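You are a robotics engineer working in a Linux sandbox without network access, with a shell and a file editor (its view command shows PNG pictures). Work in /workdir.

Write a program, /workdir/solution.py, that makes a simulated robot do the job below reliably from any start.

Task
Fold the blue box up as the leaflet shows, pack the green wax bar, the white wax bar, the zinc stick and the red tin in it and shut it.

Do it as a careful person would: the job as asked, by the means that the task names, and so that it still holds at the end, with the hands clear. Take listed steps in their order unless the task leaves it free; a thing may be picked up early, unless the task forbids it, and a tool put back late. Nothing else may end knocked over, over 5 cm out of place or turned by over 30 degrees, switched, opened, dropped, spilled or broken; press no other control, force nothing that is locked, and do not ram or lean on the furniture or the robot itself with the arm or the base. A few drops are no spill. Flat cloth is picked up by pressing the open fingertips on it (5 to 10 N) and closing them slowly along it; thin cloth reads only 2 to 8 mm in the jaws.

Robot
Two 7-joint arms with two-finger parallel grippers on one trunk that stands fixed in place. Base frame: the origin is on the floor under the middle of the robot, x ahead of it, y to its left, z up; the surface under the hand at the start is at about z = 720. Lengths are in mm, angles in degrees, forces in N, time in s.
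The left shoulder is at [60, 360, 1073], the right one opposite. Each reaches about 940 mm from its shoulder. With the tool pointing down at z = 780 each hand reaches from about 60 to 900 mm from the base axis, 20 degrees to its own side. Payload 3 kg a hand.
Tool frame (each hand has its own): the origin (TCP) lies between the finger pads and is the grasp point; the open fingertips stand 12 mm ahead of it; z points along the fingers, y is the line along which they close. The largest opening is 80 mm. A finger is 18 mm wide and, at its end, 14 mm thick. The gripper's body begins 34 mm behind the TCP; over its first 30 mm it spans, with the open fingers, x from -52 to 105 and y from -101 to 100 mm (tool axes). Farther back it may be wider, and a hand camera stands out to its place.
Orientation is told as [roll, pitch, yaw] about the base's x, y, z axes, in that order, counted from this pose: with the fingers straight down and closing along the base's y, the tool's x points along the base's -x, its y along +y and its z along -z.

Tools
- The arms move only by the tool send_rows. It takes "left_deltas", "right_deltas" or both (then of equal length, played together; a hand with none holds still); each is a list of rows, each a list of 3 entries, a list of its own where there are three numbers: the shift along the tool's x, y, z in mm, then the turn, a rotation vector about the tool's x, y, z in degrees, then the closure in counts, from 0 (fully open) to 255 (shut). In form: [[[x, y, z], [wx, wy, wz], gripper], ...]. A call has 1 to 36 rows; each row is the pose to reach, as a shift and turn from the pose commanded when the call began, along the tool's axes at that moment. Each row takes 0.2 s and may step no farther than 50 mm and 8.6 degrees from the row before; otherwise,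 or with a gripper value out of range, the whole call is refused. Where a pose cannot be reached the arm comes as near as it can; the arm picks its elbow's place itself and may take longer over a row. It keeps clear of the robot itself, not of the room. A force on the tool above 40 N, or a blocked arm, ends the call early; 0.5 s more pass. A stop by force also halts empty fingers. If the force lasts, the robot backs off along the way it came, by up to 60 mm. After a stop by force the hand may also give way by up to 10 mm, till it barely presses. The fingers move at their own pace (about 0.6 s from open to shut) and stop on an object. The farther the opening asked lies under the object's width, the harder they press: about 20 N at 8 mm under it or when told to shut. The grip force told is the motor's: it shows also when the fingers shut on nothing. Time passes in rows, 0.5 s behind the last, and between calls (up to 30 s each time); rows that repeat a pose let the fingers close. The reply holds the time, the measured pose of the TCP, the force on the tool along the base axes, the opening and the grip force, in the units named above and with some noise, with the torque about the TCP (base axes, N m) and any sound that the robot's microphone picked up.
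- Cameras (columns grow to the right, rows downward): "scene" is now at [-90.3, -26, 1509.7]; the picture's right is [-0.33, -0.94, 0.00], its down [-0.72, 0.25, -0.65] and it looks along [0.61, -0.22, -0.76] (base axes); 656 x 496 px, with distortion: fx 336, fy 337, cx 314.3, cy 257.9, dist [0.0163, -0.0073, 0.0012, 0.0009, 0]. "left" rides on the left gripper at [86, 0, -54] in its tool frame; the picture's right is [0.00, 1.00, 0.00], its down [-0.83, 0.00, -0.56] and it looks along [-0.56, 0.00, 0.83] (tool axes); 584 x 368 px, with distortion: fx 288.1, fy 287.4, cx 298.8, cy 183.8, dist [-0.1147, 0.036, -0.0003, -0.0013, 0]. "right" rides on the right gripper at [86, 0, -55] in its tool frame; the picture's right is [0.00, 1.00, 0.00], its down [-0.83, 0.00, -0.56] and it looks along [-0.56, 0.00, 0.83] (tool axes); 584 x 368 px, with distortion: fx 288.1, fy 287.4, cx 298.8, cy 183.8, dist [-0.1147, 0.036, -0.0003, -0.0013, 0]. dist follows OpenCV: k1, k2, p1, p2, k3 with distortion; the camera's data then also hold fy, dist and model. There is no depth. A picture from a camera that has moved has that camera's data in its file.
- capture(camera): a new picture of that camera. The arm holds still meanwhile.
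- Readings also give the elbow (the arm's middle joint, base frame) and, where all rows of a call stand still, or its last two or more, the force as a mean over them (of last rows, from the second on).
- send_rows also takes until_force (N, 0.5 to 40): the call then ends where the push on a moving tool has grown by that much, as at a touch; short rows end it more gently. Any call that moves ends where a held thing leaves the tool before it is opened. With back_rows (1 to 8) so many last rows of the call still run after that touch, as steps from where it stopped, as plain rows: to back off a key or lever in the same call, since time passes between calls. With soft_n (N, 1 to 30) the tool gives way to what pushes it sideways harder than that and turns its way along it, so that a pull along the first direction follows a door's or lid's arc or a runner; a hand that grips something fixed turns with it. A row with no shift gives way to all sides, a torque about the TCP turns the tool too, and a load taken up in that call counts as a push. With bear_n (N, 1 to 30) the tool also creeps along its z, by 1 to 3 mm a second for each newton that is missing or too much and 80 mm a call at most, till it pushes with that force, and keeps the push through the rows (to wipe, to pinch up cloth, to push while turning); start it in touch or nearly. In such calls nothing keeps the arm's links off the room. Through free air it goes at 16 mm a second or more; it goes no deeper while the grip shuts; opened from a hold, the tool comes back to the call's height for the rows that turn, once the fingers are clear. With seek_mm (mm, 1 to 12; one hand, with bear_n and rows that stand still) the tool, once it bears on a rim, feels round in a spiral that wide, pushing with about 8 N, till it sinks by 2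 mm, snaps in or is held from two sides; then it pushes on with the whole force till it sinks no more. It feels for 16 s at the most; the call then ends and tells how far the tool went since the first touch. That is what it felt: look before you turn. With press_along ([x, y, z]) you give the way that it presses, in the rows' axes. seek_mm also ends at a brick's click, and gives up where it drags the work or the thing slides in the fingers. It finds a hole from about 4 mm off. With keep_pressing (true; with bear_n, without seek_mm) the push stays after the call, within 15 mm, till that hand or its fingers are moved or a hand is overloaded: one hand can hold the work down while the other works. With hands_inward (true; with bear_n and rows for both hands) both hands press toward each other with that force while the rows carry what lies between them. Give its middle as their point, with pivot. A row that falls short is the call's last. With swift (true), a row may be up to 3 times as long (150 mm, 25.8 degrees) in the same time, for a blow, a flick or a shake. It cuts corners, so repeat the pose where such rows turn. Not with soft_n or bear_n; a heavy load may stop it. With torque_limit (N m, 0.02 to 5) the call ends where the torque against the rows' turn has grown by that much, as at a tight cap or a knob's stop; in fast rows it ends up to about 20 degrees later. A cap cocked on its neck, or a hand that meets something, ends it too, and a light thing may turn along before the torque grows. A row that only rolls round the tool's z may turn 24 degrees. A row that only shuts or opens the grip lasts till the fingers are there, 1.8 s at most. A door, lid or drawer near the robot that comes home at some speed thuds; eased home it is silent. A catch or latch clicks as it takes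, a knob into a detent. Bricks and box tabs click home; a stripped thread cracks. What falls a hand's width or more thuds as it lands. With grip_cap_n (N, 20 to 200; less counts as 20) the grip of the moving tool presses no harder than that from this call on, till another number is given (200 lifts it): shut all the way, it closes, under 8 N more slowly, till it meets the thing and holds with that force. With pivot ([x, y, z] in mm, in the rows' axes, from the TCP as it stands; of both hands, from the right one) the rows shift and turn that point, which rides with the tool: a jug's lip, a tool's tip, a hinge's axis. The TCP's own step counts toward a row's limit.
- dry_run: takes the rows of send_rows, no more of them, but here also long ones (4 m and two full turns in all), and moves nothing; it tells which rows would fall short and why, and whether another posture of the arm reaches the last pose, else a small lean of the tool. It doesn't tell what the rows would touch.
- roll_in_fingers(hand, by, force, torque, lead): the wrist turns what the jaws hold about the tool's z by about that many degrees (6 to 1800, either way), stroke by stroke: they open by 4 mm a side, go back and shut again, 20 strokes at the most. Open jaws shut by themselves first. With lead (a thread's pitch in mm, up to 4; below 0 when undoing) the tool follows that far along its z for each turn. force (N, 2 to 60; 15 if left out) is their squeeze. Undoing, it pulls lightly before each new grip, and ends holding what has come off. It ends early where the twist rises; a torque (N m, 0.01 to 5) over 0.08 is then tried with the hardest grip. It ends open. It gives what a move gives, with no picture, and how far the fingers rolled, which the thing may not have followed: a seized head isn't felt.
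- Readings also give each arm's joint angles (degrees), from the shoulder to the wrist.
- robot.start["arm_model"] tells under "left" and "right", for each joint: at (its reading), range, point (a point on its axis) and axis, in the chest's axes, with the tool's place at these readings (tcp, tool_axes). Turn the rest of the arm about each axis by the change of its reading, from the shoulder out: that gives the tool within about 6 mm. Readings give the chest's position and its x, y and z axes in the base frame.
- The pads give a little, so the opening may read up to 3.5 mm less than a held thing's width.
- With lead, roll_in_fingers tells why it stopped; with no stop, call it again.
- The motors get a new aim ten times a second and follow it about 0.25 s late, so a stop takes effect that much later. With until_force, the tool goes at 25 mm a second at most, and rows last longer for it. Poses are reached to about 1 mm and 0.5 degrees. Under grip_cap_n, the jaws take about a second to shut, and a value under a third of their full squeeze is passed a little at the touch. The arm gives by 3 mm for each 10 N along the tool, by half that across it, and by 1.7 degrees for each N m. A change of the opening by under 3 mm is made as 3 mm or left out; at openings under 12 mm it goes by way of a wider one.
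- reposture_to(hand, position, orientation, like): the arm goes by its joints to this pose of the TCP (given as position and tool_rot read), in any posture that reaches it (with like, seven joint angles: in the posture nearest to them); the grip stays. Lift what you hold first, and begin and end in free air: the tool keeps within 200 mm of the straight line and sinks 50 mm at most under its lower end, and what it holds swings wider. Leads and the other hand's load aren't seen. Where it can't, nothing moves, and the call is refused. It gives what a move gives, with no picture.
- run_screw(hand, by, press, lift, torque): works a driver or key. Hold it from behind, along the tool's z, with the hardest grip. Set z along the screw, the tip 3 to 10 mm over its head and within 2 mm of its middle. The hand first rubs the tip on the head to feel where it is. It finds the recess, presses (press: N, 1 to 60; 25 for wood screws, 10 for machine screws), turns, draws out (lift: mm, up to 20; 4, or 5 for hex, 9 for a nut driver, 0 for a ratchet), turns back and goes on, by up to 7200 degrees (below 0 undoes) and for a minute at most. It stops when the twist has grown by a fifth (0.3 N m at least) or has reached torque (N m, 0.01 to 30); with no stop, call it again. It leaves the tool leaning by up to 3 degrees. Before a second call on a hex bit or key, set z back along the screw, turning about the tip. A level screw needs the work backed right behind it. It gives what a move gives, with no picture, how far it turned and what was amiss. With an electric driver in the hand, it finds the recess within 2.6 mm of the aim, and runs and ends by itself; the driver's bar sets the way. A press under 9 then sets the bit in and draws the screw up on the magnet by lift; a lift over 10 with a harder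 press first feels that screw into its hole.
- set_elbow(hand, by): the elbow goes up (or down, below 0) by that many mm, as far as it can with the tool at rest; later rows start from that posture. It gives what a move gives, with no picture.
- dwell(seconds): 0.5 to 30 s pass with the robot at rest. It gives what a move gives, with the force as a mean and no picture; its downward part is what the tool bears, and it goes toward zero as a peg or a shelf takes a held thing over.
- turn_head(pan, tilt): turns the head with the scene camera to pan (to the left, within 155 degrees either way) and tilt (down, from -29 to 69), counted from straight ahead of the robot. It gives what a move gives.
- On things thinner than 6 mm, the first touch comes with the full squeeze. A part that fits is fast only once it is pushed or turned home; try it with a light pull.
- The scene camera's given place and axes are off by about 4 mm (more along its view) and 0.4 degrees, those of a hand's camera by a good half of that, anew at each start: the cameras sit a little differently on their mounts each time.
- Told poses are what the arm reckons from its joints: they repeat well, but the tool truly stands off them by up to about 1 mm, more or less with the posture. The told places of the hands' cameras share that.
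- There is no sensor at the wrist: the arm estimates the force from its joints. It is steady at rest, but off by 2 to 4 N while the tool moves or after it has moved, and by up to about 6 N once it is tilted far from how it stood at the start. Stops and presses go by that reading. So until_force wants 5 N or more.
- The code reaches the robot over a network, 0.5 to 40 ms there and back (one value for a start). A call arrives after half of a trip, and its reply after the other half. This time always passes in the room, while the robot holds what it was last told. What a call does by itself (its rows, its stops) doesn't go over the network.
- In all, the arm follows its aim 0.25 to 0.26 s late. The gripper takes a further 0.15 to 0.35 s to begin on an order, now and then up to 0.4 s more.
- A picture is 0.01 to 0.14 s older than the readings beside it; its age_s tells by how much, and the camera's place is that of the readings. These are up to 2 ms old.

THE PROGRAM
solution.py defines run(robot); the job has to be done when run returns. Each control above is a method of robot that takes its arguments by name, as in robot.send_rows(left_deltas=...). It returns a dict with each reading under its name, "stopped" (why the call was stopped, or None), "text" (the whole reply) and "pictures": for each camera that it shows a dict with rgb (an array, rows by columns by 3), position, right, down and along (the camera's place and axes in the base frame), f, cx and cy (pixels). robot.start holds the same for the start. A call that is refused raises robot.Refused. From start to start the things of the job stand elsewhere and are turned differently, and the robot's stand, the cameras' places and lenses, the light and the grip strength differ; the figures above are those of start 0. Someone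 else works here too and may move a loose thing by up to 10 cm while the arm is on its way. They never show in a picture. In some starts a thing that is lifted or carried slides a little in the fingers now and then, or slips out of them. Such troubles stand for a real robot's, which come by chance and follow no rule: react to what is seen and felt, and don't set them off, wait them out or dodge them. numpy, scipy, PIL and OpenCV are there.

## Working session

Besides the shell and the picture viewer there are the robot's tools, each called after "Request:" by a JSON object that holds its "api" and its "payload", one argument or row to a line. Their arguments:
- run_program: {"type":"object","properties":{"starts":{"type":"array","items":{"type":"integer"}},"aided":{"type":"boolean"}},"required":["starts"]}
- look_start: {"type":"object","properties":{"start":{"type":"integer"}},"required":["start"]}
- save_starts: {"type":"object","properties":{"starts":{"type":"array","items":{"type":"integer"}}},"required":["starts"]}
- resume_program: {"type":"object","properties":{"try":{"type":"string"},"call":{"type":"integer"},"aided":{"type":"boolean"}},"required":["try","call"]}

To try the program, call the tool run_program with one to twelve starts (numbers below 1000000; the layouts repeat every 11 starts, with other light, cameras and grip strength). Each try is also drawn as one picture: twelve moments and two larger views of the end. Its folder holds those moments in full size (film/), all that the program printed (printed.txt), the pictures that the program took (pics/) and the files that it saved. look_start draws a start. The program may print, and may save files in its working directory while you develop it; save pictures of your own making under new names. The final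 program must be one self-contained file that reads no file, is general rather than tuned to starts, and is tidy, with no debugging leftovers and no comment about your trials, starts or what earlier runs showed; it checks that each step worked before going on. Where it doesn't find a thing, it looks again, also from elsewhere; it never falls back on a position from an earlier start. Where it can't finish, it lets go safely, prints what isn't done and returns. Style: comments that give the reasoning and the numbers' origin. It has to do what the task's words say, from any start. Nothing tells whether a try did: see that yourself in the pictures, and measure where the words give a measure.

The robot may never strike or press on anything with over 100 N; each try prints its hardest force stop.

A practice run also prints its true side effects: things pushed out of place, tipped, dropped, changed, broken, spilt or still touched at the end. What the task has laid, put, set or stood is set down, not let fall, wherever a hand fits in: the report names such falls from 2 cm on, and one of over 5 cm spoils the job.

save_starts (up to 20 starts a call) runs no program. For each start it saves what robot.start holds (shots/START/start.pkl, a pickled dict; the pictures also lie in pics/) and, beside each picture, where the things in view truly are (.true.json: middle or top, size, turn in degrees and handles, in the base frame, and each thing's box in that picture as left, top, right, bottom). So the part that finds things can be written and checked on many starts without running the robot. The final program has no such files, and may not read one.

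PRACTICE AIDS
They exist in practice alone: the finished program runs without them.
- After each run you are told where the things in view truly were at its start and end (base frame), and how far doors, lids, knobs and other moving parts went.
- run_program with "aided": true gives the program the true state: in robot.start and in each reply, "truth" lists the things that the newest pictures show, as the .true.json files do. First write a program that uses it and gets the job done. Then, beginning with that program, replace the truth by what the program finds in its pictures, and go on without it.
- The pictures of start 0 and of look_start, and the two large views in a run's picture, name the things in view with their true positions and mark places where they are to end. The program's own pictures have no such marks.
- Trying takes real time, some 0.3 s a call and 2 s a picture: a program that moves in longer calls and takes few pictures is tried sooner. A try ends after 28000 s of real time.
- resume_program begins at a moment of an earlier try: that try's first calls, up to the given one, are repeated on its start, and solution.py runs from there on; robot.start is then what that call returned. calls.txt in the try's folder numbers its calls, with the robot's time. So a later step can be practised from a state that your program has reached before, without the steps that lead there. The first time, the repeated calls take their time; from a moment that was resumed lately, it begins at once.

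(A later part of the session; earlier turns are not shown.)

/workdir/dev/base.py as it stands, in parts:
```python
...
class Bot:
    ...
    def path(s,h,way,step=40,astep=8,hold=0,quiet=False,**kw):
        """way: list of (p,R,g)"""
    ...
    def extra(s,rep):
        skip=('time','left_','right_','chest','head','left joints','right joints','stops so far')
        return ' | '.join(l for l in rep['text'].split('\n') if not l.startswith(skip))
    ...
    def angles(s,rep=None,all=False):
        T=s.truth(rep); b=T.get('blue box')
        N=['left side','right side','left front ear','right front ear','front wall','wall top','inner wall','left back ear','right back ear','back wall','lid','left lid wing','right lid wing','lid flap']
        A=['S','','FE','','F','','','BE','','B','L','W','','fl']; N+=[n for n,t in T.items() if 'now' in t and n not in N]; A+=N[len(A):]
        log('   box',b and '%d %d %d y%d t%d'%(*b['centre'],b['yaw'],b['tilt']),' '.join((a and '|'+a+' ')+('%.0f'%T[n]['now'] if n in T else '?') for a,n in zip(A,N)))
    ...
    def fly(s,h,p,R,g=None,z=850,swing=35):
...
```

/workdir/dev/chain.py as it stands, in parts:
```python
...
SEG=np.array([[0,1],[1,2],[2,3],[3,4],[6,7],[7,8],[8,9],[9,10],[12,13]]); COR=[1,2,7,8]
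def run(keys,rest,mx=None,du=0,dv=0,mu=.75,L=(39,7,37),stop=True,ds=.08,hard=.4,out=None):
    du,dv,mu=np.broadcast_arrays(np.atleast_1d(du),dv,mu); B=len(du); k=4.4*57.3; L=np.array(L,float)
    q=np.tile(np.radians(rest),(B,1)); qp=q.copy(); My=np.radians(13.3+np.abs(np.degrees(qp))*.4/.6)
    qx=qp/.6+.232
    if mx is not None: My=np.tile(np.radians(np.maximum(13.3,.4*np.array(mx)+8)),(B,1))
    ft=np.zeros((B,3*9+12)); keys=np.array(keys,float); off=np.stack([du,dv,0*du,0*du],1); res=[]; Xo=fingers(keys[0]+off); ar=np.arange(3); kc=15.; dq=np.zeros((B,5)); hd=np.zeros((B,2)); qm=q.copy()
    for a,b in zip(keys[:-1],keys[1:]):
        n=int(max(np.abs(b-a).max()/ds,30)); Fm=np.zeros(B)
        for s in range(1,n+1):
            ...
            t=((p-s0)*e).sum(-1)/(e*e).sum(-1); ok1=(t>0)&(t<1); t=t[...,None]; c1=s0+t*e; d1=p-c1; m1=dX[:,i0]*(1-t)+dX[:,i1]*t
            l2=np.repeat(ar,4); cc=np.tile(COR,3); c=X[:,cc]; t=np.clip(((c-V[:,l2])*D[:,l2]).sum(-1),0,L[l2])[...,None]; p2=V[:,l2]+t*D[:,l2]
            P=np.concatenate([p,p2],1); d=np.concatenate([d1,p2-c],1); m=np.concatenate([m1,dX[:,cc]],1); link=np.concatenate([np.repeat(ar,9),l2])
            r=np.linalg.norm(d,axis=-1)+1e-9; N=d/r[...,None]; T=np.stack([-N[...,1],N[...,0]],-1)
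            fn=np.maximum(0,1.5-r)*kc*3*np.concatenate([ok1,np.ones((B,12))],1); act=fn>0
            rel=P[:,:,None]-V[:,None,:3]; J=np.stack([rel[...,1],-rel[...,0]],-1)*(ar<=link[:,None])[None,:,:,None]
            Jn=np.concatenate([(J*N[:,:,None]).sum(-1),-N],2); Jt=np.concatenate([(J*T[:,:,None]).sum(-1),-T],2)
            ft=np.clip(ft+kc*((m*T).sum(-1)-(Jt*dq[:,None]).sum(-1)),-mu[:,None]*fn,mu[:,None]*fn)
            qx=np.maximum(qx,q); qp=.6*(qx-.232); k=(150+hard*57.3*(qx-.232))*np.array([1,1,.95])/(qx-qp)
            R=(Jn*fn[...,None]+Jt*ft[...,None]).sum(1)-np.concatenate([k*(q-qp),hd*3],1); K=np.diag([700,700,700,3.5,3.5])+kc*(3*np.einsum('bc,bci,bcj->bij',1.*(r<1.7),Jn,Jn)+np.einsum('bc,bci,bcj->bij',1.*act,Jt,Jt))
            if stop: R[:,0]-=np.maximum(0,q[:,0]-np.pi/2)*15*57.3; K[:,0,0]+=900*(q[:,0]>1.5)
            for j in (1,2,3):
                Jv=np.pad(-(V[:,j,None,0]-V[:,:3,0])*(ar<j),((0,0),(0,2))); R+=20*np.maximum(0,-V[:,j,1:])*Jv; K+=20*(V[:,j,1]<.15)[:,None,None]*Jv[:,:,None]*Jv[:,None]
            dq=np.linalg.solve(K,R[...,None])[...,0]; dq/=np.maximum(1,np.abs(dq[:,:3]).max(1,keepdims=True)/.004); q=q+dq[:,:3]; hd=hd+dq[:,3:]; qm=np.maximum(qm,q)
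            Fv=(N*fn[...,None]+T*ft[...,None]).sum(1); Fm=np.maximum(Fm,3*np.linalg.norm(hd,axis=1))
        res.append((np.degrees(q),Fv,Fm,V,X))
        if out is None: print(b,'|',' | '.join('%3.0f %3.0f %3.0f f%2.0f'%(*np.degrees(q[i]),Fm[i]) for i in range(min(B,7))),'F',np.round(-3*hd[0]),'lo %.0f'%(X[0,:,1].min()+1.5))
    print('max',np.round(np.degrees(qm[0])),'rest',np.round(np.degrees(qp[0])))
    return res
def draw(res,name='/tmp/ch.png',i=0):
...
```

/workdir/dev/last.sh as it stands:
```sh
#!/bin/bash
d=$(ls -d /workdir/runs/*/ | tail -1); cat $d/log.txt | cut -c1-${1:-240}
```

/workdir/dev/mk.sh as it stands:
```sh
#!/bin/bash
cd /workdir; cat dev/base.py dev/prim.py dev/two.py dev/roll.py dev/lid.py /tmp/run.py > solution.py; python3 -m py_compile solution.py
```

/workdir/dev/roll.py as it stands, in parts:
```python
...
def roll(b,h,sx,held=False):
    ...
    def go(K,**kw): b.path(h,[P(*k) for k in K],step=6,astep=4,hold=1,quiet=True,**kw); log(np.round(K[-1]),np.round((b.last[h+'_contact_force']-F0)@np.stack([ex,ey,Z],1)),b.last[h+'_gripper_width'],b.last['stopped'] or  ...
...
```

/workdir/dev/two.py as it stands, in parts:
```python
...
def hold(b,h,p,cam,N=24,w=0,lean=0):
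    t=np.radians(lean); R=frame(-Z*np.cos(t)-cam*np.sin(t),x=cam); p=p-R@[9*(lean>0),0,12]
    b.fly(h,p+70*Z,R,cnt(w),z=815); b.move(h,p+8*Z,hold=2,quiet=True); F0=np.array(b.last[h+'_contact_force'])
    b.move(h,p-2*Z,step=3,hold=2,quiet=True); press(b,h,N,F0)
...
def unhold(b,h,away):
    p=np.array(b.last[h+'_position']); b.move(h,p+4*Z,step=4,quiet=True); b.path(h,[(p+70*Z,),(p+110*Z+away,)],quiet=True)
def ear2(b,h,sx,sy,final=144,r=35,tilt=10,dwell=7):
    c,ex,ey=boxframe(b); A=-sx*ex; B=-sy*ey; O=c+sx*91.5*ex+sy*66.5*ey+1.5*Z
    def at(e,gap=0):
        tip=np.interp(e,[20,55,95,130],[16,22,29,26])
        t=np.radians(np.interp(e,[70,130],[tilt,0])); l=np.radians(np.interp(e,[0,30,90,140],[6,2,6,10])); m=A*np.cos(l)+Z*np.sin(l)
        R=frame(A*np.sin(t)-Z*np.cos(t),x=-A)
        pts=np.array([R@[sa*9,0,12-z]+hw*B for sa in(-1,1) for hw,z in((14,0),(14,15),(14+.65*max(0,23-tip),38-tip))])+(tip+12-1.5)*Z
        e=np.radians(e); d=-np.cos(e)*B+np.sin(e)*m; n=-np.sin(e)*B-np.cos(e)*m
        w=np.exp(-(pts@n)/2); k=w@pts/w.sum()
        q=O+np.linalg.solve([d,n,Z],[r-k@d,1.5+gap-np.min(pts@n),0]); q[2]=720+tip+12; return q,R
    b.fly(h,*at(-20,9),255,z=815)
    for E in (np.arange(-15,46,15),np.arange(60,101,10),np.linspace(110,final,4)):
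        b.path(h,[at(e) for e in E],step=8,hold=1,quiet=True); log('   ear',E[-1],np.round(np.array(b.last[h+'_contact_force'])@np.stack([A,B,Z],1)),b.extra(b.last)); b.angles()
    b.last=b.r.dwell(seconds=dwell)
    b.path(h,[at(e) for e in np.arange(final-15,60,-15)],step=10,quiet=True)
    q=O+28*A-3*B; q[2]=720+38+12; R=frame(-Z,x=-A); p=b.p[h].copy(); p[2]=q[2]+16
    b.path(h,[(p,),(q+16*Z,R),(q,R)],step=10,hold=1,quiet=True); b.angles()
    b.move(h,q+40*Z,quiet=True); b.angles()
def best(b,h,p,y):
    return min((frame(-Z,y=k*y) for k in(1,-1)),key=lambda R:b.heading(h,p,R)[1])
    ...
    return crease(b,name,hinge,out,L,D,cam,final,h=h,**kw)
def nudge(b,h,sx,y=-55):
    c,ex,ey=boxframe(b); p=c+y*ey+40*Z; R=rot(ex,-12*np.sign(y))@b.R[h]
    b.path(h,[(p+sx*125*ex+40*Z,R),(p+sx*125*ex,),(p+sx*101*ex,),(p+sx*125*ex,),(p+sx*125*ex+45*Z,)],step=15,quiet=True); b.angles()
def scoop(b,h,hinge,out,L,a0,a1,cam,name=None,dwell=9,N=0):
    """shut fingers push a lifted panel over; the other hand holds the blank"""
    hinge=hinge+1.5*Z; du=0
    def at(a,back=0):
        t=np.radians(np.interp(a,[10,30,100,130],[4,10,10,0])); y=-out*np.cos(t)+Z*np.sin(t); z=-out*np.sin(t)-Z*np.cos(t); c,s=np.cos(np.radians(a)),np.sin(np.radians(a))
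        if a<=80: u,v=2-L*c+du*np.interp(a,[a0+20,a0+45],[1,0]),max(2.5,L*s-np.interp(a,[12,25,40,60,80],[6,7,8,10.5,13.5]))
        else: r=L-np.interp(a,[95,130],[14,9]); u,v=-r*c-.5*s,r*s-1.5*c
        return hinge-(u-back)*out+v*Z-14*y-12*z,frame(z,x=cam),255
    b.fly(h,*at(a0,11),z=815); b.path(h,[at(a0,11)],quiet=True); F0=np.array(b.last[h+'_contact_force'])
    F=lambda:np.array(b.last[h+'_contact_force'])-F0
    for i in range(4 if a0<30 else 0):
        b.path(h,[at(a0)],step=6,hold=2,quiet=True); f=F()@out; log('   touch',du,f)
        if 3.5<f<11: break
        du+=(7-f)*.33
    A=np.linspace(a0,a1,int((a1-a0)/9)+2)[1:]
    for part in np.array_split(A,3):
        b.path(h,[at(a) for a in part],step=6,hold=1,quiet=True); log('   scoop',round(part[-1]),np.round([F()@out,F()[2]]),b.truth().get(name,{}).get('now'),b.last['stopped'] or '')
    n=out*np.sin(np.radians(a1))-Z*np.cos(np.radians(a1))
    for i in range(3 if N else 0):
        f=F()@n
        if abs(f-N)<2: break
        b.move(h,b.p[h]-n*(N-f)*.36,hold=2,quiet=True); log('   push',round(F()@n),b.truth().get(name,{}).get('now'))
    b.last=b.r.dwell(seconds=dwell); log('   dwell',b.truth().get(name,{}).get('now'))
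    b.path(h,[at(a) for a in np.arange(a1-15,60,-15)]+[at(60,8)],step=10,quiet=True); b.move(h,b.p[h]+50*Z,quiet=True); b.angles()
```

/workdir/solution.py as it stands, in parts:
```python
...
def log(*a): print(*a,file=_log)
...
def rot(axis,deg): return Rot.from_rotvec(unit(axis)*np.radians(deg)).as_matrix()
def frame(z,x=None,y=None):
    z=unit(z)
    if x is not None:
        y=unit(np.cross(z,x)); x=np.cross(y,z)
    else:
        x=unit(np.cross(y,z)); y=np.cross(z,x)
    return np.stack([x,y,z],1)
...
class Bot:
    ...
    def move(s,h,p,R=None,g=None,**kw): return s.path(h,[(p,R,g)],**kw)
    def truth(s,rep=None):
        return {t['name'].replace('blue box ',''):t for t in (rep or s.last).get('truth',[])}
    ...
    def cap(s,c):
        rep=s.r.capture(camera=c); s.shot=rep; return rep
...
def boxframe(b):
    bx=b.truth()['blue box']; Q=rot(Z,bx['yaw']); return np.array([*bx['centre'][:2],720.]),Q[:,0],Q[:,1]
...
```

```bash
cd /workdir && sed -n 143,170p runs/050_start7/calls.txt | tr '\n' ';'; grep -n "def roll" -A28 runs/034_start7/solution.py | grep "go(" | cut -c1-220; cat > /tmp/run.py <<'EOF'
def run(robot):
  try:
    b=Bot(robot); c,ex,ey=boxframe(b); h='left'; sx=-1
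    A=-sx*ex; B=ey; O=c+sx*91.5*ex-66.5*ey; R=frame(-Z,x=-A)
    log(b.last['left_gripper_width'])
    for r,o in ((28,3),(28,10),(18,8)):
        q=O+r*A-o*B+12*Z; b.move(h,q+60*Z,R,255,quiet=True)
        for z in (46,42,39,36,33,55):
            b.move(h,q+z*Z,step=6,hold=1,quiet=True); T=b.truth()
            log(r,o,z,b.last['left_position'][2]-732,[T.get(n,{}).get('now') for n in('left side','left front ear')],b.last['left_contact_force'])
    b.move(h,O-60*ey+30*A+110*Z,rot(Z,60)@R,quiet=True); b.cap('left')
  except Halt: pass
EOF
dev/mk.sh
```

```text
143 272.8 s send_rows;144 274.1 s send_rows;145 277.2 s reposture_to;146 278.3 s send_rows;147 281.1 s send_rows;148 283.2 s send_rows;149 284.8 s send_rows;150 292.3 s dwell;151 294.2 s send_rows;152 296.6 s send_rows;153 297.5 s send_rows;154 298.4 s send_rows;155 304.0 s reposture_to;156 305.1 s send_rows;157 307.9 s send_rows;158 310.0 s send_rows;159 311.6 s send_rows;160 319.1 s dwell;161 321.1 s send_rows;162 323.4 s send_rows;163 324.1 s send_rows;164 325.3 s send_rows;165 327.6 s send_rows;166 327.6 s capture;167 328.4 s send_rows;168 329.6 s reposture_to;169 331.3 s send_rows;170 334.5 s send_rows;267-    def go(K,**kw): b.path(h,[P(*k) for k in K],step=6,astep=4,hold=1,quiet=True,**kw); log(np.round(K[-1]),np.round((b.last[h+'_contact_force']-F0)@np.stack([ex,ey,Z],1)),b.last[h+'_gripper_width'],b.last['stopped']
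270-        go([C(-81,2.5,4)]*2); f=(F0-b.last[h+'_contact_force'])@ey
273-    go([A(79.5,6,11),A(77,12,19),A(72,22,26)]); du=0
274-    go([A(63,35,28),A(54,47,28),A(45,56,20),A(37,62,15)])
275-    go([A(50,52,20),A(66,36,25),A(72,24,25)])
276-    go([A(64,28,25),A(62,45,28),A(62,65,28),A(62,90,28)])
277-    go([A(62,90,28,w) for w in(7,14,21,28,36,36)]+[A(62,92,37,36)])
278-    go([(-16,30,38,36),(-4,28,37,36)]); go([(-3,28,24,34)]*2)
280-    for k in ((-2.5,26,10,30),(-2,22,0,26),(-2,18,0,20),(-2,15,0,15)): go([k,k],grip_cap_n=40)
```

Request:
{"api": "resume_program", "payload": {
  "try": "050_start7",
  "call": 153,
  "aided": true
}}

```text
start 7: the program ran to its end; ended at 323 s after 23 calls; force stops 0; side effects: kit box lid is still touched; picture: runs/051_start7/film.png
truly, at the start (base frame, mm): blue box middle [628.0, -283.0, 721.0], turned -91.0 degrees; green wax bar middle [508.0, -56.0, 732.0], turned -62.0 degrees; blue box inside top [629.0, -283.0, 723.0], turned -91.0 degrees; white wax bar middle [599.0, 6.0, 732.0], turned 4.0 degrees; zinc stick middle [561.0, -484.0, 733.0], turned 80.0 degrees; red tin middle [762.0, -463.0, 731.0], turned 30.0 degrees; blue box left side middle [630.0, -172.0, 721.0], turned to 0.0 degrees (shut 90.0, open 0.0); blue box left front ear middle [540.0, -171.0, 721.0], turned to 0.0 degrees (shut 90.0, open 0.0); blue box left back ear middle [718.0, -174.0, 721.0], turned to 0.0 degrees (shut 90.0, open 0.0); blue box right front ear middle [536.0, -393.0, 721.0], turned to 0.0 degrees (shut 90.0, open 0.0); blue box inner wall middle [494.0, -281.0, 721.0], turned to 0.0 degrees (shut 90.0, open 0.0); blue box left lid wing middle [804.0, -185.0, 721.0], turned to 0.0 degrees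 (shut 90.0, open 0.0); blue box wall top middle [516.0, -281.0, 721.0], turned to -0.0 degrees (shut 90.0, open 0.0); blue box front wall middle [539.0, -282.0, 721.0], turned to -0.0 degrees (shut 90.0, open 0.0); blue box right side middle [626.0, -394.0, 721.0], turned to 0.0 degrees (shut 90.0, open 0.0); blue box back wall middle [716.0, -285.0, 721.0], turned to -0.0 degrees (shut 90.0, open 0.0)
truly, at the end (base frame, mm): blue box middle [549.0, -197.0, 722.0], turned -166.0 degrees; green wax bar middle [791.0, -640.0, 732.0], turned -62.0 degrees; blue box inside top [550.0, -199.0, 723.0], turned -166.0 degrees; white wax bar middle [692.0, -739.0, 732.0], turned 4.0 degrees; zinc stick middle [601.0, -691.0, 733.0], turned 80.0 degrees; red tin middle [753.0, -478.0, 731.0], turned 52.0 degrees; blue box back wall middle [571.0, -283.0, 721.0], turned to -0.0 degrees (shut 90.0, open 0.0); blue box lid middle [592.0, -364.0, 721.0], turned to 0.0 degrees (shut 90.0, open 0.0); blue box left back ear middle [663.0, -259.0, 741.0], turned to -4.7 degrees (shut 90.0, open 0.0); blue box left front ear middle [599.0, -112.0, 743.0], turned to 79.5 degrees (shut 90.0, open 0.0); blue box right back ear middle [477.0, -306.0, 741.0], turned to -12.0 degrees (shut 90.0, open 0.0); blue box left lid wing middle [691.0, -341.0, 722.0], turned to 0.1 degrees (shut 90.0, open 0.0); blue box right lid wing middle [494.0, -392.0, 722.0], turned to 0.1 degrees (shut 90.0, open 0.0); blue box inner wall middle [516.0, -67.0, 722.0], turned to -0.0 degrees (shut 90.0, open 0.0); blue box wall top middle [521.0, -89.0, 722.0], turned to 0.2 degrees (shut 90.0, open 0.0); blue box front wall middle [527.0, -111.0, 722.0], turned to 0.0 degrees (shut 90.0, open 0.0)
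truly, parts that move: blue box left side turns from 90 (shut) to 0 (open) degrees: 0 at the start, 0 to 89.6 on the way, 85.5 at the end; blue box left front ear turns from 90 (shut) to 0 (open) degrees: 0 at the start, -4.3 to 137.6 on the way, 79.5 at the end; blue box left back ear turns from 90 (shut) to 0 (open) degrees: 0 at the start, -4.7 to 0 on the way, -4.7 at the end; blue box right front ear turns from 90 (shut) to 0 (open) degrees: 0 at the start, -11.5 to 0 on the way, -11.5 at the end; blue box inner wall turns from 90 (shut) to 0 (open) degrees: 0 at the start, 0 to 0 on the way, -0 at the end; blue box left lid wing turns from 90 (shut) to 0 (open) degrees: 0 at the start, 0 to 0.1 on the way, 0.1 at the end; blue box wall top turns from 90 (shut) to 0 (open) degrees: -0 at the start, -0 to 0.2 on the way, 0.2 at the end; blue box front wall turns from 90 (shut) to 0 (open) degrees: -0 at the start, -0 to -0 on the way, 0 at the end
```

```bash
cd /workdir; dev/last.sh 150; ls runs/051*/pics
```

```text
0.0
28 3 46 46.5 [76.9, 80.9] [0.6, 0.3, 1.0]
28 3 42 44.200000000000045 [78.1, 81.3] [0.2, 0.0, 4.7]
28 3 39 43.60000000000002 [79.4, 82.5] [-2.7, -1.0, 9.0]
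28 3 36 43.299999999999955 [80.3, 85.6] [-4.0, -0.3, 11.3]
28 3 33 39.299999999999955 [89.2, 83.8] [-2.5, -2.1, 6.1]
28 3 55 55.10000000000002 [85.5, 79.0] [0.6, -0.4, 1.2]
28 10 46 46.299999999999955 [85.5, 79.0] [0.1, -0.9, 1.0]
28 10 42 42.89999999999998 [85.5, 79.0] [0.2, -0.6, 1.3]
28 10 39 40.60000000000002 [86.2, 79.2] [-1.5, -0.5, 3.5]
28 10 36 39.5 [88.0, 80.2] [-3.2, 0.3, 6.0]
28 10 33 38.60000000000002 [89.2, 82.0] [-6.7, 0.6, 10.8]
28 10 55 56.0 [85.5, 79.7] [1.0, -1.2, 0.0]
18 8 46 45.700000000000045 [85.5, 79.7] [2.4, -0.2, -0.8]
18 8 42 42.299999999999955 [85.5, 79.7] [0.2, -1.0, 0.5]
18 8 39 40.60000000000002 [86.1, 80.2] [-1.5, -1.0, 2.9]
18 8 36 39.5 [88.6, 82.1] [-4.1, 0.4, 7.6]
18 8 33 39.0 [89.6, 82.1] [-5.3, 1.5, 10.7]
18 8 55 55.0 [85.5, 79.5] [0.6, -0.8, 1.7]
215_left.json
215_left.png
```

```bash
cd /workdir; cat > /tmp/c1.py <<'EOF'
import sys; sys.path.insert(0,'/workdir/dev')
from chain import *
def C(u,v,t,w=0): return (u-(w+14)*np.cos(np.radians(t)),v-(w+14)*np.sin(np.radians(t)),t,w)
def A(r,a,t,w=0): return C(-r*np.cos(np.radians(a)),r*np.sin(np.radians(a)),t,w)
np.set_printoptions(precision=0,suppress=True)
K=[C(-90,2.5,4),C(-79,2.5,4),A(77.5,6,11),A(75,12,19),A(70,22,26),A(63,35,28),A(54,47,28),A(45,56,20),A(37,62,15),A(29,62,10),A(23,57,5),A(19,45,0)]
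res=run(K,[0,3,9],du=[0,-2,2,0,0,0],dv=[0,0,0,2,-2,0],mu=[.75]*5+[1.1],ds=.12); draw(res[3:])
EOF
time python3 /tmp/c1.py
```

```text
[-93.   2.   4.   0.] |  -0   3  11 f12 |  -0   3  10 f 6 |  -0   3  12 f17 |  -0   3  11 f12 |  -0   3  11 f11 |  -0   3  11 f12 F [11. -2.] lo 3
[-91.   5.  11.   0.] |  -0   7  15 f12 |   0   7  14 f 6 |  -0   7  17 f17 |  -0   7  16 f12 |  -0   7  15 f11 |  -0   7  15 f12 F [10. -3.] lo 5
[-87.  11.  19.   0.] |  -0  12  21 f10 |   2  10  18 f 6 |  -0  13  23 f15 |  -0  12  22 f11 |   0  12  21 f 9 |  -0  12  21 f10 F [ 8. -2.] lo 9
[-77.  20.  26.   0.] |   2  18  31 f 9 |   4  17  26 f 8 |   0  18  37 f13 |   2  18  34 f10 |   3  18  28 f 9 |   2  18  31 f 9 F [ 8. -3.] lo 17
[-64.  30.  28.   0.] |   6  25  46 f 9 |   7  23  42 f 9 |   5  25  51 f 9 |   6  24  48 f 9 |   5  27  42 f 9 |   6  25  46 f 9 F [ 6. -3.] lo 25
[-49.  33.  28.   0.] |   7  46  48 f 7 |   6  46  46 f 7 |   7  46  52 f 6 |   7  43  51 f 6 |   6  50  45 f 7 |   7  46  48 f 7 F [ 4. -3.] lo 29
[-38.  33.  20.   0.] |   7  65  49 f 5 |   6  65  46 f 5 |   9  64  52 f 5 |   7  61  51 f 5 |   7  69  46 f 6 |   7  65  49 f 5 F [ 3. -3.] lo 30
[-31.  29.  15.   0.] |   7  79  50 f 5 |   5  77  50 f 5 |   9  78  52 f 5 |   7  74  52 f 5 |   7  83  47 f 6 |   7  79  50 f 5 F [ 4. -3.] lo 28
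[-27.  23.  10.   0.] |   3  89  53 f 6 |   1  85  56 f 6 |   5  89  54 f 6 |   2  85  54 f 6 |   3  94  50 f 7 |   3  89  53 f 6 F [ 4. -4.] lo 24
[-26.  18.   5.   0.] |  -0  92  60 f 8 |  -0  85  65 f 7 |   0  98  55 f 7 |  -0  87  60 f 9 |  -0  98  57 f 7 |  -0  92  60 f 8 F [ 3. -7.] lo 21
[-27.  13.   0.   0.] |  -0  88  64 f 9 |  -0  81  67 f 9 |  -0  95  64 f10 |  -1  85  70 f14 |  -0  96  65 f 9 |  -0  88  64 f 9 F [ 2. -5.] lo 17
max [ 7. 92. 67.] rest [ 0. 48. 32.]
real	0m0.510s
user	0m0.557s
sys	0m0.032s
```

```bash
cd /workdir && sed -i 's/hard=.4,out=None)/hard=.4,out=None,si=.95)/; s/np.array(\[1,1,.95\])/np.array([1,1,si])/' dev/chain.py && sed -i "s/^    print('max'/    if out is None: print('max'/" dev/chain.py && grep -n "def roll" -A28 runs/033_start7/solution.py | grep "go(\[A" | cut -c1-160; cat > /tmp/c2.py <<'EOF'
exec(open('/tmp/c1.py').read().split('K=[')[0])
K4=[C(-90,2.5,4),C(-79,2.5,4),A(77.5,6,11),A(75,12,19),A(70,22,26),A(63,35,28),A(54,47,28),A(45,56,20),A(37,62,15)]
K5=[C(-90,2.5,4),C(-79,2.5,4),C(-76.5,11,8),C(-71.5,18,10),C(-63,23,10),C(-51,24.5,10),C(-44.5,22.5,10),C(-38,18,10),C(-46,27,25),A(54,45,25),A(55,65,25),A(56,84,26)]
for hard in (0,.1,.2,.4):
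  for si in (.95,1,1.05):
    r=run(K4,[0,3,9],du=[-2.5],ds=.12,hard=hard,si=si,out=1); q=run(K5,[0,3,9],du=[-2.5],ds=.12,hard=hard,si=si,out=1)
    print(hard,si,r[3][0][0],r[-1][0][0],'|',*[q[i][0][0] for i in (2,6,7,8,10)])
print('real [7 15 24] [10 98 24] | [2 12 21] [0 12 98] [6 10 71] [18 11 73] [54 11 74]')
EOF
python3 /tmp/c2.py
```

```text
273-    go([A(79.5,6,11),A(78,12,19),A(75,22,28)]); du=0
274-    go([A(72,35,35),A(70,50,37)]); go([A(68,65,37),A(67,80,37),A(66,92,37)])
275-    go([A(66,92,37,w) for w in(7,14,21,28,35,35)])
0 0.95 [ 5. 16. 26.] [11. 34. 94.] | [ 2. 12. 21.] [-0. 12. 58.] [ 6.  8. 42.] [14. 10. 43.] [44. 18. 51.]
0 1 [ 5. 16. 25.] [ 3. 92. 33.] | [ 2. 12. 21.] [-0. 12. 57.] [ 6.  8. 41.] [14. 10. 43.] [44. 18. 50.]
0 1.05 [ 5. 16. 25.] [ 3. 97. 27.] | [ 2. 12. 20.] [-0. 12. 57.] [ 6.  8. 41.] [14. 10. 42.] [44. 19. 48.]
0.1 0.95 [ 5. 16. 26.] [ 7. 56. 71.] | [ 2. 12. 21.] [-0. 12. 58.] [ 6.  8. 42.] [14. 10. 43.] [44. 18. 51.]
0.1 1 [ 5. 16. 25.] [ 3. 94. 31.] | [ 2. 12. 21.] [-0. 12. 57.] [ 6.  8. 41.] [14. 10. 42.] [44. 18. 49.]
0.1 1.05 [ 5. 16. 25.] [ 3. 97. 27.] | [ 2. 12. 20.] [-0. 13. 56.] [ 6.  9. 40.] [15. 10. 41.] [44. 20. 47.]
0.2 0.95 [ 5. 16. 26.] [ 6. 69. 58.] | [ 2. 12. 21.] [-0. 11. 58.] [ 6.  8. 42.] [14. 10. 43.] [44. 18. 50.]
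0.2 1 [ 5. 16. 25.] [ 3. 93. 31.] | [ 2. 12. 21.] [-0. 12. 56.] [ 6.  8. 41.] [15. 10. 42.] [44. 18. 48.]
0.2 1.05 [ 5. 16. 25.] [ 3. 96. 28.] | [ 2. 12. 20.] [-0. 13. 55.] [ 7.  9. 38.] [15. 11. 40.] [46. 20. 44.]
0.4 0.95 [ 5. 16. 26.] [ 5. 76. 51.] | [ 2. 12. 21.] [-0. 11. 58.] [ 6.  8. 41.] [14. 10. 42.] [44. 19. 49.]
0.4 1 [ 5. 16. 25.] [ 4. 89. 35.] | [ 2. 12. 21.] [-0. 11. 57.] [ 7.  8. 39.] [15. 10. 41.] [46. 18. 46.]
0.4 1.05 [ 5. 17. 25.] [ 3. 95. 29.] | [ 2. 12. 20.] [-0. 14. 55.] [ 7. 10. 37.] [15. 12. 39.] [45. 23. 42.]
real [7 15 24] [10 98 24] | [2 12 21] [0 12 98] [6 10 71] [18 11 73] [54 11 74]
```

```bash
cd /workdir && sed -i 's/hard=.4,out=None,si=.95/hard=.2,out=None,si=1.04/' dev/chain.py; cat > /tmp/c3.py <<'EOF'
exec(open('/tmp/c1.py').read().split('K=[')[0])
K=[C(-65,14,22),A(48,17,24),A(47,30,28),A(47,50,30),A(47,70,30),A(47,70,36,40),(-22,26,40,40),(-10,29,40,40),(-2,30,40,40),(-2,29,30,38),(-2,27,18,34),(-2,22,8,26),(-2,16,2,18),(-2,14,0,12),(-1.5,14,0,10)]
res=run(K,[0,48,12],du=[0,-2,2,0,0,0],dv=[0,0,0,2,-2,0],mu=[.75]*5+[.5],ds=.12,stop=False); draw(res[2:14])
EOF
python3 /tmp/c3.py
```

```text
[-59.   8.  24.   0.] |  -1  59  20 f10 |  -1  57  19 f10 |  -1  63  19 f10 |  -1  59  20 f10 |  -1  60  20 f10 |  -0  61  19 f 7 F [ 3. -9.] lo 7
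[-53.  17.  28.   0.] |   5  67  18 f 9 |   6  62  16 f10 |   6  72  19 f10 |   7  67  18 f10 |   7  64  15 f 9 |   8  65  17 f 7 F [ 2. -1.] lo 12
[-42.  29.  30.   0.] |  27  67  18 f 4 |  25  65  17 f 4 |  25  73  20 f 5 |  22  70  19 f 4 |  14  63  19 f 6 |  22  71  19 f 4 F [4. 1.] lo 20
[-28.  37.  30.   0.] |  39  73  20 f 4 |  35  73  21 f 4 |  40  75  21 f 5 |  38  72  20 f 4 |  31  63   7 f13 |  31  78  23 f 4 F [ 4. -1.] lo 28
[-60.  12.  36.  40.] |  39  73  20 f 4 |  36  73  20 f 4 |  37  77  23 f 5 |  38  72  20 f 4 |  29  73  19 f13 |  28  79  24 f 4 F [ 4. -1.] lo 4
[-22.  26.  40.  40.] |  86  45   9 f 6 |  83  46   9 f 6 |  88  44   9 f 6 |  83  46  10 f 5 |  86  43   2 f15 |  60  72  21 f 7 F [4. 3.] lo 10
[-10.  29.  40.  40.] |  98  36   6 f 9 |  96  38   7 f 9 | 100  35   6 f 9 |  95  38   7 f 9 | 103  28  -1 f 9 |  71  64  19 f 7 F [6. 6.] lo 12
[-2. 30. 40. 40.] | 104  34   3 f13 | 103  34   4 f12 | 103  37   8 f13 | 102  36   4 f12 | 112  21  -3 f15 |  85  53  15 f 8 F [ 8. 10.] lo 11
[-2. 29. 30. 38.] | 107  42   3 f13 | 105  44   3 f12 |  99  54  13 f 8 | 103  44   4 f12 | 115  28  -3 f15 |  86  63  19 f 8 F [ 5. -2.] lo 24
[-2. 27. 18. 34.] | 104  56  15 f 8 | 101  56  15 f10 |  98  70  19 f 4 | 100  59  16 f 7 | 116  44  -5 f20 |  86  76  24 f 8 F [ 2. -2.] lo 25
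[-2. 22.  8. 26.] |  88  61  17 f 3 |  86  62  18 f 3 |  94  83  26 f 7 |  95  78  25 f 4 | 108  45   4 f21 |  83  95  34 f11 F [ 1. -1.] lo 22
[-2. 16.  2. 18.] |  88  63  18 f 4 |  85  65  19 f 4 |  88  91  38 f12 |  87  70  18 f 4 |  94  53  15 f 8 |  87 110  45 f10 F [ 1. -3.] lo 18
[-2. 14.  0. 12.] |  88  59  16 f 4 |  86  61  17 f 4 |  95  87  33 f13 |  88  58  15 f 5 |  89  59  17 f 1 |  89 117  52 f 6 F [ 2. -2.] lo 16
[-2. 14.  0. 10.] |  89  57  15 f 3 |  86  59  16 f 2 |  91  90  31 f 9 |  89  56  15 f 5 |  89  58  16 f 1 |  89 116  59 f 4 F [ 2. -2.] lo 16
max [107.  75.  21.] rest [56. 48. 12.]
```

View /tmp/ch.png

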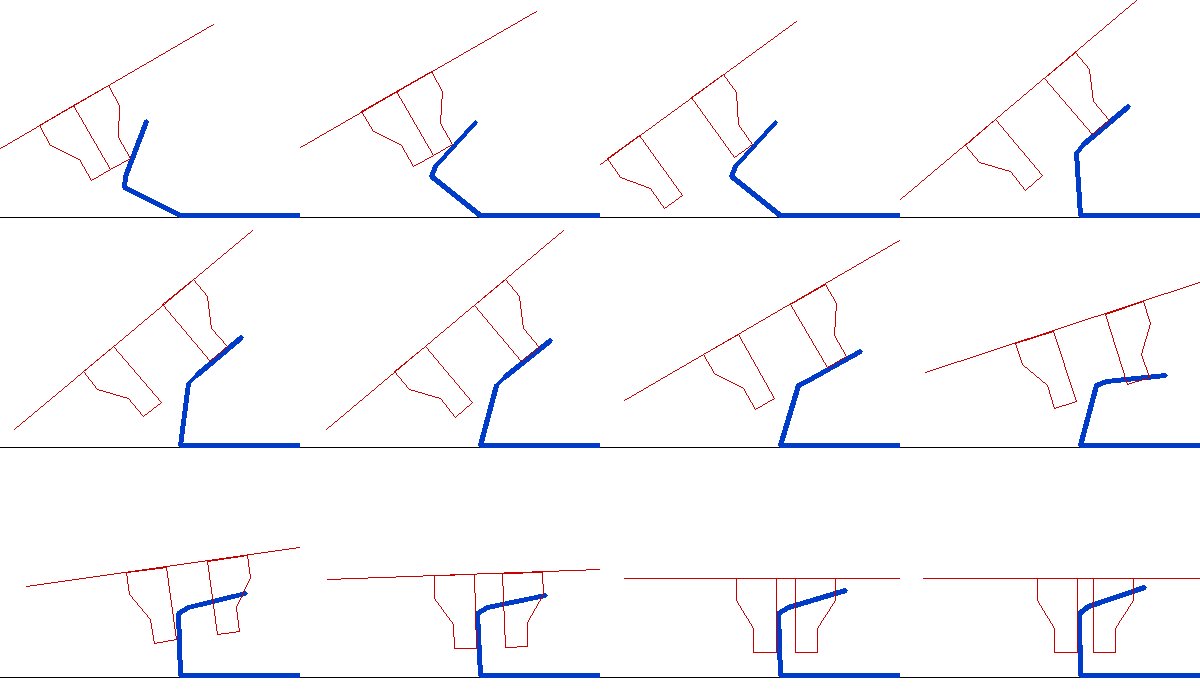

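```bash
cd /workdir && ls runs | tr '\n' ' ' | sed 's/_start/:/g'; cat > /tmp/c3.py <<'EOF'
exec(open('/tmp/c1.py').read().split('K=[')[0])
K=[C(-72,27,25),C(-50,30,25),A(56,45,28),A(56,65,32),A(56,84,35),A(56,84,38,32),(-19,28,38,31),(-6,30,36,29),(-3,30,24,27),(-2.5,28,10,24),(-2,24,0,21),(-2,20,0,17),(-2,17,0,14),(-1.5,15,0,9)]
res=run(K,[0,48,12],du=[0,-2,2,0,0,0,0],dv=[0,0,0,2,-2,0,0],mu=[.8]*5+[.5,1.2],ds=.025,stop=False); draw(res[1:13])
EOF
python3 /tmp/c3.py | sed 's/ F \[.*//; s/  */ /g'
```

```text
002:0 003:7 004:7 005:7 006:7 007:7 008:7 009:7 010:7 011:7 012:7 013:7 014:7 015:7 016:6 016:7 017:7 018:6 019:7 020:7 021:7 022:7 023:7 024:7 025:7 026:7 027:7 028:7 029:7 030:7 031:7 032:7 033:7 034:7 035:7 036:7 037:7 038:7 039:7 040:7 041:7 042:7 043:7 044:7 045:7 046:7 047:7 048:7 049:7 050:7 051:7 [-63. 24. 25. 0.] | -0 59 17 f 3 | -0 56 16 f 3 | -0 61 18 f 3 | -0 59 17 f 3 | -0 58 16 f 2 | 0 59 17 f 2 | -0 59 17 f 3
[-52. 33. 28. 0.] | 10 65 18 f 2 | 9 63 18 f 2 | 10 67 20 f 3 | 10 65 19 f 2 | 10 65 18 f 2 | 10 65 18 f 2 | 9 66 19 f 3
[-36. 43. 32. 0.] | 25 69 20 f 3 | 22 69 20 f 3 | 27 70 20 f 3 | 23 70 20 f 3 | 26 69 20 f 3 | 16 75 23 f 3 | 30 66 19 f 3
[-17. 48. 35. 0.] | 43 70 20 f 3 | 40 70 20 f 3 | 46 69 20 f 3 | 42 69 20 f 3 | 45 70 20 f 3 | 36 75 22 f 3 | 49 65 18 f 3
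[-42. 27. 38. 32.] | 41 71 21 f 3 | 38 71 21 f 3 | 44 71 21 f 3 | 39 71 21 f 3 | 44 71 21 f 3 | 32 77 24 f 3 | 48 66 19 f 3
[-19. 28. 38. 31.] | 66 72 20 f 5 | 63 73 20 f 5 | 70 70 19 f 5 | 64 71 20 f 5 | 70 73 20 f 6 | 48 80 16 f22 | 73 67 17 f 6
[-6. 30. 36. 29.] | 82 67 18 f 4 | 79 68 19 f 4 | 83 66 18 f 4 | 80 64 18 f 5 | 87 66 17 f 5 | 71 69 12 f33 | 89 60 15 f 4
[-3. 30. 24. 27.] | 87 74 21 f 4 | 84 76 21 f 5 | 88 73 22 f 5 | 85 71 21 f 5 | 92 74 20 f 5 | 77 73 12 f33 | 94 69 18 f 4
[-2. 28. 10. 24.] | 87 88 26 f 8 | 85 91 26 f 7 | 89 86 27 f 8 | 86 83 26 f 9 | 95 91 25 f 9 | 77 83 14 f37 | 95 87 23 f 8
[-2. 24. 0. 21.] | 89 107 26 f10 | 86 110 26 f10 | 91 100 30 f16 | 89 98 30 f14 | 98 112 23 f13 | 76 94 15 f47 | 98 108 24 f12
[-2. 20. 0. 17.] | 89 120 28 f12 | 86 122 28 f13 | 90 114 30 f16 | 88 113 29 f14 | 90 123 27 f16 | 73 99 14 f58 | 95 123 21 f17
[-2. 17. 0. 14.] | 89 131 27 f11 | 86 134 27 f12 | 90 129 28 f15 | 89 129 28 f14 | 89 132 27 f12 | 70 104 13 f66 | 90 131 26 f18
[-2. 15. 0. 9.] | 88 125 50 f16 | 86 127 49 f16 | 89 122 52 f18 | 88 128 45 f14 | 89 120 58 f17 | 69 108 12 f71 | 88 129 43 f18
max [ 89. 134. 50.] rest [46. 72. 22.]
```

```bash
cd /workdir && python3 - <<'EOF'
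s=open('dev/chain.py').read()
s=s.replace("            for j in (1,2,3):","            R[:,1]-=np.maximum(0,q[:,1]+q[:,0]-3.3)*40*57.3; K[:,1,1]+=2300*(q[:,1]+q[:,0]>3.25)\n            for j in (1,2,3):")
open('dev/chain.py','w').write(s)
EOF
cat > /tmp/c3.py <<'EOF'
exec(open('/tmp/c1.py').read().split('K=[')[0])
for rest in (50,38):
  K=[C(-72,27,25),C(-50,27,25),A(54,45,25),A(55,65,25),A(56,84,26),A(56,84,26,32),A(57,86,37,32),(-18,29,38,31),(-5,30,37,30),(-3,29,24,27),(-2.5,27,10,24),(-2,23,0,21),(-2,18,0,18),(-2,13,0,15),(-1.5,11,0,9)]
  res=run(K,[0,3,rest],du=[0,-2,2,0,0,0,0],dv=[0,0,0,2,-2,0,0],mu=[.8]*5+[.5,1.2],ds=.025,stop=False)
EOF
python3 /tmp/c3.py | sed 's/ F \[.*//; s/  */ /g'
```

```text
[-63. 21. 25. 0.] | -0 10 72 f 4 | -0 9 69 f 4 | -0 11 75 f 5 | -0 10 73 f 4 | -0 10 72 f 5 | 1 10 71 f 4 | -0 9 73 f 6
[-51. 32. 25. 0.] | 12 14 77 f 4 | 12 13 75 f 4 | 13 16 79 f 5 | 13 14 76 f 4 | 12 15 78 f 5 | 14 14 76 f 4 | 11 14 78 f 6
[-36. 44. 25. 0.] | 34 14 75 f 4 | 32 13 74 f 4 | 35 14 76 f 4 | 33 13 74 f 4 | 34 14 76 f 4 | 34 13 74 f 4 | 33 14 75 f 4
[-18. 50. 26. 0.] | 54 13 72 f 4 | 52 13 72 f 4 | 56 13 72 f 4 | 53 13 71 f 3 | 55 13 73 f 4 | 55 13 71 f 4 | 53 13 73 f 4
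[-47. 36. 26. 32.] | 54 13 72 f 4 | 52 13 72 f 3 | 56 13 72 f 4 | 53 12 71 f 3 | 55 13 74 f 4 | 55 13 72 f 4 | 53 13 73 f 4
[-41. 29. 37. 32.] | 57 12 70 f 3 | 55 12 70 f 3 | 59 12 70 f 3 | 56 12 69 f 3 | 58 13 72 f 4 | 58 12 70 f 3 | 56 13 71 f 3
[-18. 29. 38. 31.] | 81 13 70 f 8 | 79 13 71 f 8 | 84 13 69 f 8 | 80 12 68 f 7 | 83 14 72 f 9 | 82 12 69 f 8 | 80 13 72 f 8
[-5. 30. 37. 30.] | 97 10 62 f 6 | 94 11 64 f 7 | 100 9 60 f 6 | 95 10 61 f 5 | 100 11 63 f 8 | 97 10 62 f 6 | 96 11 64 f 6
[-3. 29. 24. 27.] | 101 16 77 f 9 | 98 17 80 f10 | 104 15 75 f 8 | 98 15 76 f 7 | 105 17 79 f12 | 101 16 77 f 9 | 100 16 78 f 9
[-2. 27. 10. 24.] | 101 49 74 f13 | 97 54 74 f13 | 104 43 76 f13 | 98 40 79 f11 | 104 58 69 f15 | 100 48 75 f13 | 100 48 75 f12
[-2. 23. 0. 21.] | 90 64 81 f14 | 86 67 81 f14 | 94 61 82 f14 | 89 62 80 f12 | 90 65 83 f15 | 90 60 86 f13 | 95 71 76 f13
[-2. 18. 0. 18.] | 90 75 83 f 9 | 86 78 83 f 9 | 94 73 82 f10 | 90 73 82 f 9 | 90 76 84 f 8 | 90 72 87 f 8 | 90 78 79 f10
[-2. 13. 0. 15.] | 90 85 82 f 9 | 86 88 83 f10 | 92 84 83 f13 | 90 83 84 f 9 | 90 87 82 f 9 | 90 83 86 f 7 | 90 87 80 f11
[-2. 11. 0. 9.] | 89 96 85 f10 | 87 100 85 f10 | 89 95 86 f15 | 89 93 88 f10 | 89 97 85 f10 | 89 95 87 f 7 | 89 96 86 f13
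max [102. 96. 86.] rest [53. 50. 50.]
[-63. 21. 25. 0.] | -1 5 71 f32 | -1 4 67 f31 | -1 4 71 f34 | -1 4 63 f29 | -0 6 49 f 4 | -1 5 71 f32 | -1 5 71 f32
[-51. 32. 25. 0.] | -0 16 82 f32 | -0 16 79 f31 | -0 15 84 f34 | -0 15 76 f29 | 6 13 59 f 4 | -0 16 82 f32 | -0 16 82 f32
[-36. 44. 25. 0.] | 8 22 76 f 8 | 8 23 73 f 8 | 8 23 78 f10 | 8 23 71 f 9 | 21 17 66 f 5 | 3 17 76 f 8 | 11 25 75 f 8
[-18. 50. 26. 0.] | 11 30 76 f 4 | 11 31 73 f 4 | 11 30 78 f 4 | 11 31 71 f 4 | 37 25 68 f 6 | -0 1 47 f11 | 28 30 74 f 4
[-47. 36. 26. 32.] | -1 10 64 f17 | -1 12 60 f15 | -1 9 66 f18 | -1 13 58 f14 | 37 25 69 f 6 | 0 4 41 f 5 | 28 30 74 f 4
[-41. 29. 37. 32.] | -2 8 79 f38 | -2 9 76 f36 | -2 8 82 f40 | -2 9 74 f36 | 37 31 64 f11 | 0 4 41 f 0 | 30 31 74 f 4
[-18. 29. 38. 31.] | -0 29 107 f38 | -0 28 106 f36 | 0 34 104 f40 | -0 34 101 f37 | 55 14 34 f24 | 0 4 41 f 0 | 51 52 41 f30
[-5. 30. 37. 30.] | 7 57 93 f 8 | 7 55 93 f 8 | 7 57 95 f 8 | 9 59 88 f 7 | 78 12 33 f10 | 0 4 41 f 0 | 71 64 41 f38
[-3. 29. 24. 27.] | 7 54 94 f 7 | 7 53 94 f 7 | 6 55 94 f 6 | 8 56 89 f 7 | 83 17 38 f10 | 0 4 41 f 0 | 74 77 41 f37
[-2. 27. 10. 24.] | 5 54 95 f 4 | 6 54 95 f 4 | 5 54 95 f 5 | 5 56 91 f 4 | 83 17 38 f 8 | 0 4 41 f 0 | 73 93 41 f39
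[-2. 23. 0. 21.] | 3 55 98 f 4 | 4 55 99 f 4 | 3 56 98 f 4 | 3 57 94 f 4 | 87 17 40 f 8 | 0 4 41 f 0 | 71 105 41 f47
[-2. 18. 0. 18.] | -0 56 104 f 5 | 0 57 103 f 4 | -0 57 104 f 4 | -0 58 100 f 5 | 87 19 45 f13 | 0 4 41 f 0 | 66 113 41 f60
[-2. 13. 0. 15.] | -0 55 113 f 5 | -0 56 112 f 5 | -0 55 113 f 5 | -0 55 110 f 6 | 87 23 49 f11 | 0 4 41 f 0 | 59 122 40 f73
[-2. 11. 0. 9.] | -0 55 116 f 6 | -0 56 115 f 5 | -0 55 116 f 5 | -0 55 113 f 6 | 88 25 51 f 9 | 0 4 41 f 0 | 56 126 41 f78
max [ 11. 57. 116.] rest [ 0. 26. 62.]
```

```bash
cd /workdir && python3 - <<'EOF'
s=open('dev/two.py').read()
a=s.index('def nudge'); e=s.index('def scoop')
s=s[:a]+'''def nudge(b,h,sx,sy=-1):
    c,ex,ey=boxframe(b); A=-sx*ex; B=-sy*ey; O=c+sx*91.5*ex+sy*66.5*ey-8*B+12*Z; R=frame(-Z,x=-A)
    p=b.p[h].copy(); p[2]=max(p[2],790)
    b.path(h,[(p,None,255),(O+17*A+58*Z,R)],quiet=True)
    b.path(h,[(O+r*A+z*Z,R) for r,z in ((17,48),(22,43),(30,37),(30,37))],step=6,quiet=True); b.angles()
    b.path(h,[(O+26*A+44*Z,),(O+26*A+70*Z,)],quiet=True); b.angles()
'''+s[e:]
a=s.index('    q=O+28*A-3*B'); e=s.index('def best')
s=s[:a]+'    nudge(b,h,sx,sy)\n'+s[e:]
open('dev/two.py','w').write(s)
s=open('dev/roll.py').read()
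a=s.index('    for k in ((-2.5')
s=s[:a]+'''    for k in ((-2.5,27,10,24),(-2,23,0,21),(-2,18,0,18),(-2,13,0,15)): 
        go([k,k],grip_cap_n=40)
        if b.last[h+'_contact_force'][2]-F0[2]>27: raise Halt
    b.path(h,[P(-1.5,11,0,10,0)],hold=6); b.angles(); log(b.last[h+'_gripper_force'])
    b.last=b.r.dwell(seconds=8); b.angles()
    b.path(h,[P(-1.5,11,0,10,26)],hold=6); b.angles()
    b.move(h,b.p[h]+90*Z); b.angles()
'''
s=s.replace("b.last['stopped'] or '')","b.extra(b.last))")
open('dev/roll.py','w').write(s)
EOF
cat > /tmp/run.py <<'EOF'
def run(robot):
  try:
    b=Bot(robot); c,ex,ey=boxframe(b)
    hold(b,'right',c+135*ey+3*Z,ey,N=22,w=80,lean=15)
    for sx in (-1,1):
        b.fly('left',c+sx*70*ex-75*ey+90*Z,frame(-Z,x=sx*ex),255,z=815); nudge(b,'left',sx)
    unhold(b,'right',0*ey); b.move('left',c-170*ey+110*Z,quiet=True)
    roll(b,'left',1)
    b.cap('scene'); b.angles()
  except Halt: pass
EOF
dev/mk.sh
```

```text
(no output)
```

Request:
{"api": "resume_program", "payload": {
  "try": "050_start7",
  "call": 183,
  "aided": true
}}

```text
start 7: the program ran to its end; ended at 456 s after 52 calls; force stops 0; side effects: kit box front is still touched; kit box inner is still touched; picture: runs/052_start7/film.png
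truly, at the start (base frame, mm): blue box middle [628.0, -283.0, 721.0], turned -91.0 degrees; green wax bar middle [508.0, -56.0, 732.0], turned -62.0 degrees; blue box inside top [629.0, -283.0, 723.0], turned -91.0 degrees; white wax bar middle [599.0, 6.0, 732.0], turned 4.0 degrees; zinc stick middle [561.0, -484.0, 733.0], turned 80.0 degrees; red tin middle [762.0, -463.0, 731.0], turned 30.0 degrees; blue box left side middle [630.0, -172.0, 721.0], turned to 0.0 degrees (shut 90.0, open 0.0); blue box left front ear middle [540.0, -171.0, 721.0], turned to 0.0 degrees (shut 90.0, open 0.0); blue box left back ear middle [718.0, -174.0, 721.0], turned to 0.0 degrees (shut 90.0, open 0.0); blue box right front ear middle [536.0, -393.0, 721.0], turned to 0.0 degrees (shut 90.0, open 0.0); blue box inner wall middle [494.0, -281.0, 721.0], turned to 0.0 degrees (shut 90.0, open 0.0); blue box left lid wing middle [804.0, -185.0, 721.0], turned to 0.0 degrees (shut 90.0, open 0.0); blue box wall top middle [516.0, -281.0, 721.0], turned to -0.0 degrees (shut 90.0, open 0.0); blue box front wall middle [539.0, -282.0, 721.0], turned to -0.0 degrees (shut 90.0, open 0.0); blue box right side middle [626.0, -394.0, 721.0], turned to 0.0 degrees (shut 90.0, open 0.0); blue box back wall middle [716.0, -285.0, 721.0], turned to -0.0 degrees (shut 90.0, open 0.0)
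truly, at the end (base frame, mm): blue box middle [545.0, -187.0, 785.0], turned -165.0 degrees; green wax bar middle [791.0, -640.0, 732.0], turned -62.0 degrees; blue box inside top [545.0, -189.0, 785.0], turned -165.0 degrees; white wax bar middle [692.0, -739.0, 732.0], turned 4.0 degrees; zinc stick middle [601.0, -691.0, 733.0], turned 80.0 degrees; blue box inner wall middle [533.0, -144.0, 830.0], turned to 97.3 degrees (shut 90.0, open 0.0); blue box wall top middle [530.0, -132.0, 844.0], turned to 41.5 degrees (shut 90.0, open 0.0); blue box front wall middle [529.0, -126.0, 823.0], turned to 84.5 degrees (shut 90.0, open 0.0); blue box right front ear middle [464.0, -148.0, 823.0], turned to 88.9 degrees (shut 90.0, open 0.0); blue box left front ear middle [596.0, -114.0, 823.0], turned to 88.9 degrees (shut 90.0, open 0.0); blue box lid middle [587.0, -348.0, 742.0], turned to 1.6 degrees (shut 90.0, open 0.0); blue box back wall middle [566.0, -270.0, 761.0], turned to 1.8 degrees (shut 90.0, open 0.0); blue box right side middle [457.0, -216.0, 803.0], turned to 87.1 degrees (shut 90.0, open 0.0); blue box left side middle [636.0, -169.0, 803.0], turned to 87.1 degrees (shut 90.0, open 0.0); blue box left back ear middle [659.0, -250.0, 779.0], turned to -4.7 degrees (shut 90.0, open 0.0); blue box right back ear middle [473.0, -298.0, 779.0], turned to -12.0 degrees (shut 90.0, open 0.0)
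truly, parts that move: blue box left side turns from 90 (shut) to 0 (open) degrees: 0 at the start, 0 to 91.2 on the way, 87.1 at the end; blue box left front ear turns from 90 (shut) to 0 (open) degrees: 0 at the start, 0 to 89.9 on the way, 88.9 at the end; blue box left back ear turns from 90 (shut) to 0 (open) degrees: 0 at the start, -4.7 to 0 on the way, -4.7 at the end; blue box right front ear turns from 90 (shut) to 0 (open) degrees: 0 at the start, -11.5 to 141.3 on the way, 88.9 at the end; blue box inner wall turns from 90 (shut) to 0 (open) degrees: 0 at the start, -0.1 to 125.8 on the way, 97.3 at the end; blue box left lid wing turns from 90 (shut) to 0 (open) degrees: 0 at the start, 0 to 0.1 on the way, 0.1 at the end; blue box wall top turns from 90 (shut) to 0 (open) degrees: -0 at the start, -0 to 58.8 on the way, 41.5 at the end; blue box front wall turns from 90 (shut) to 0 (open) degrees: -0 at the start, -0 to 90.7 on the way, 84.5 at the end
```

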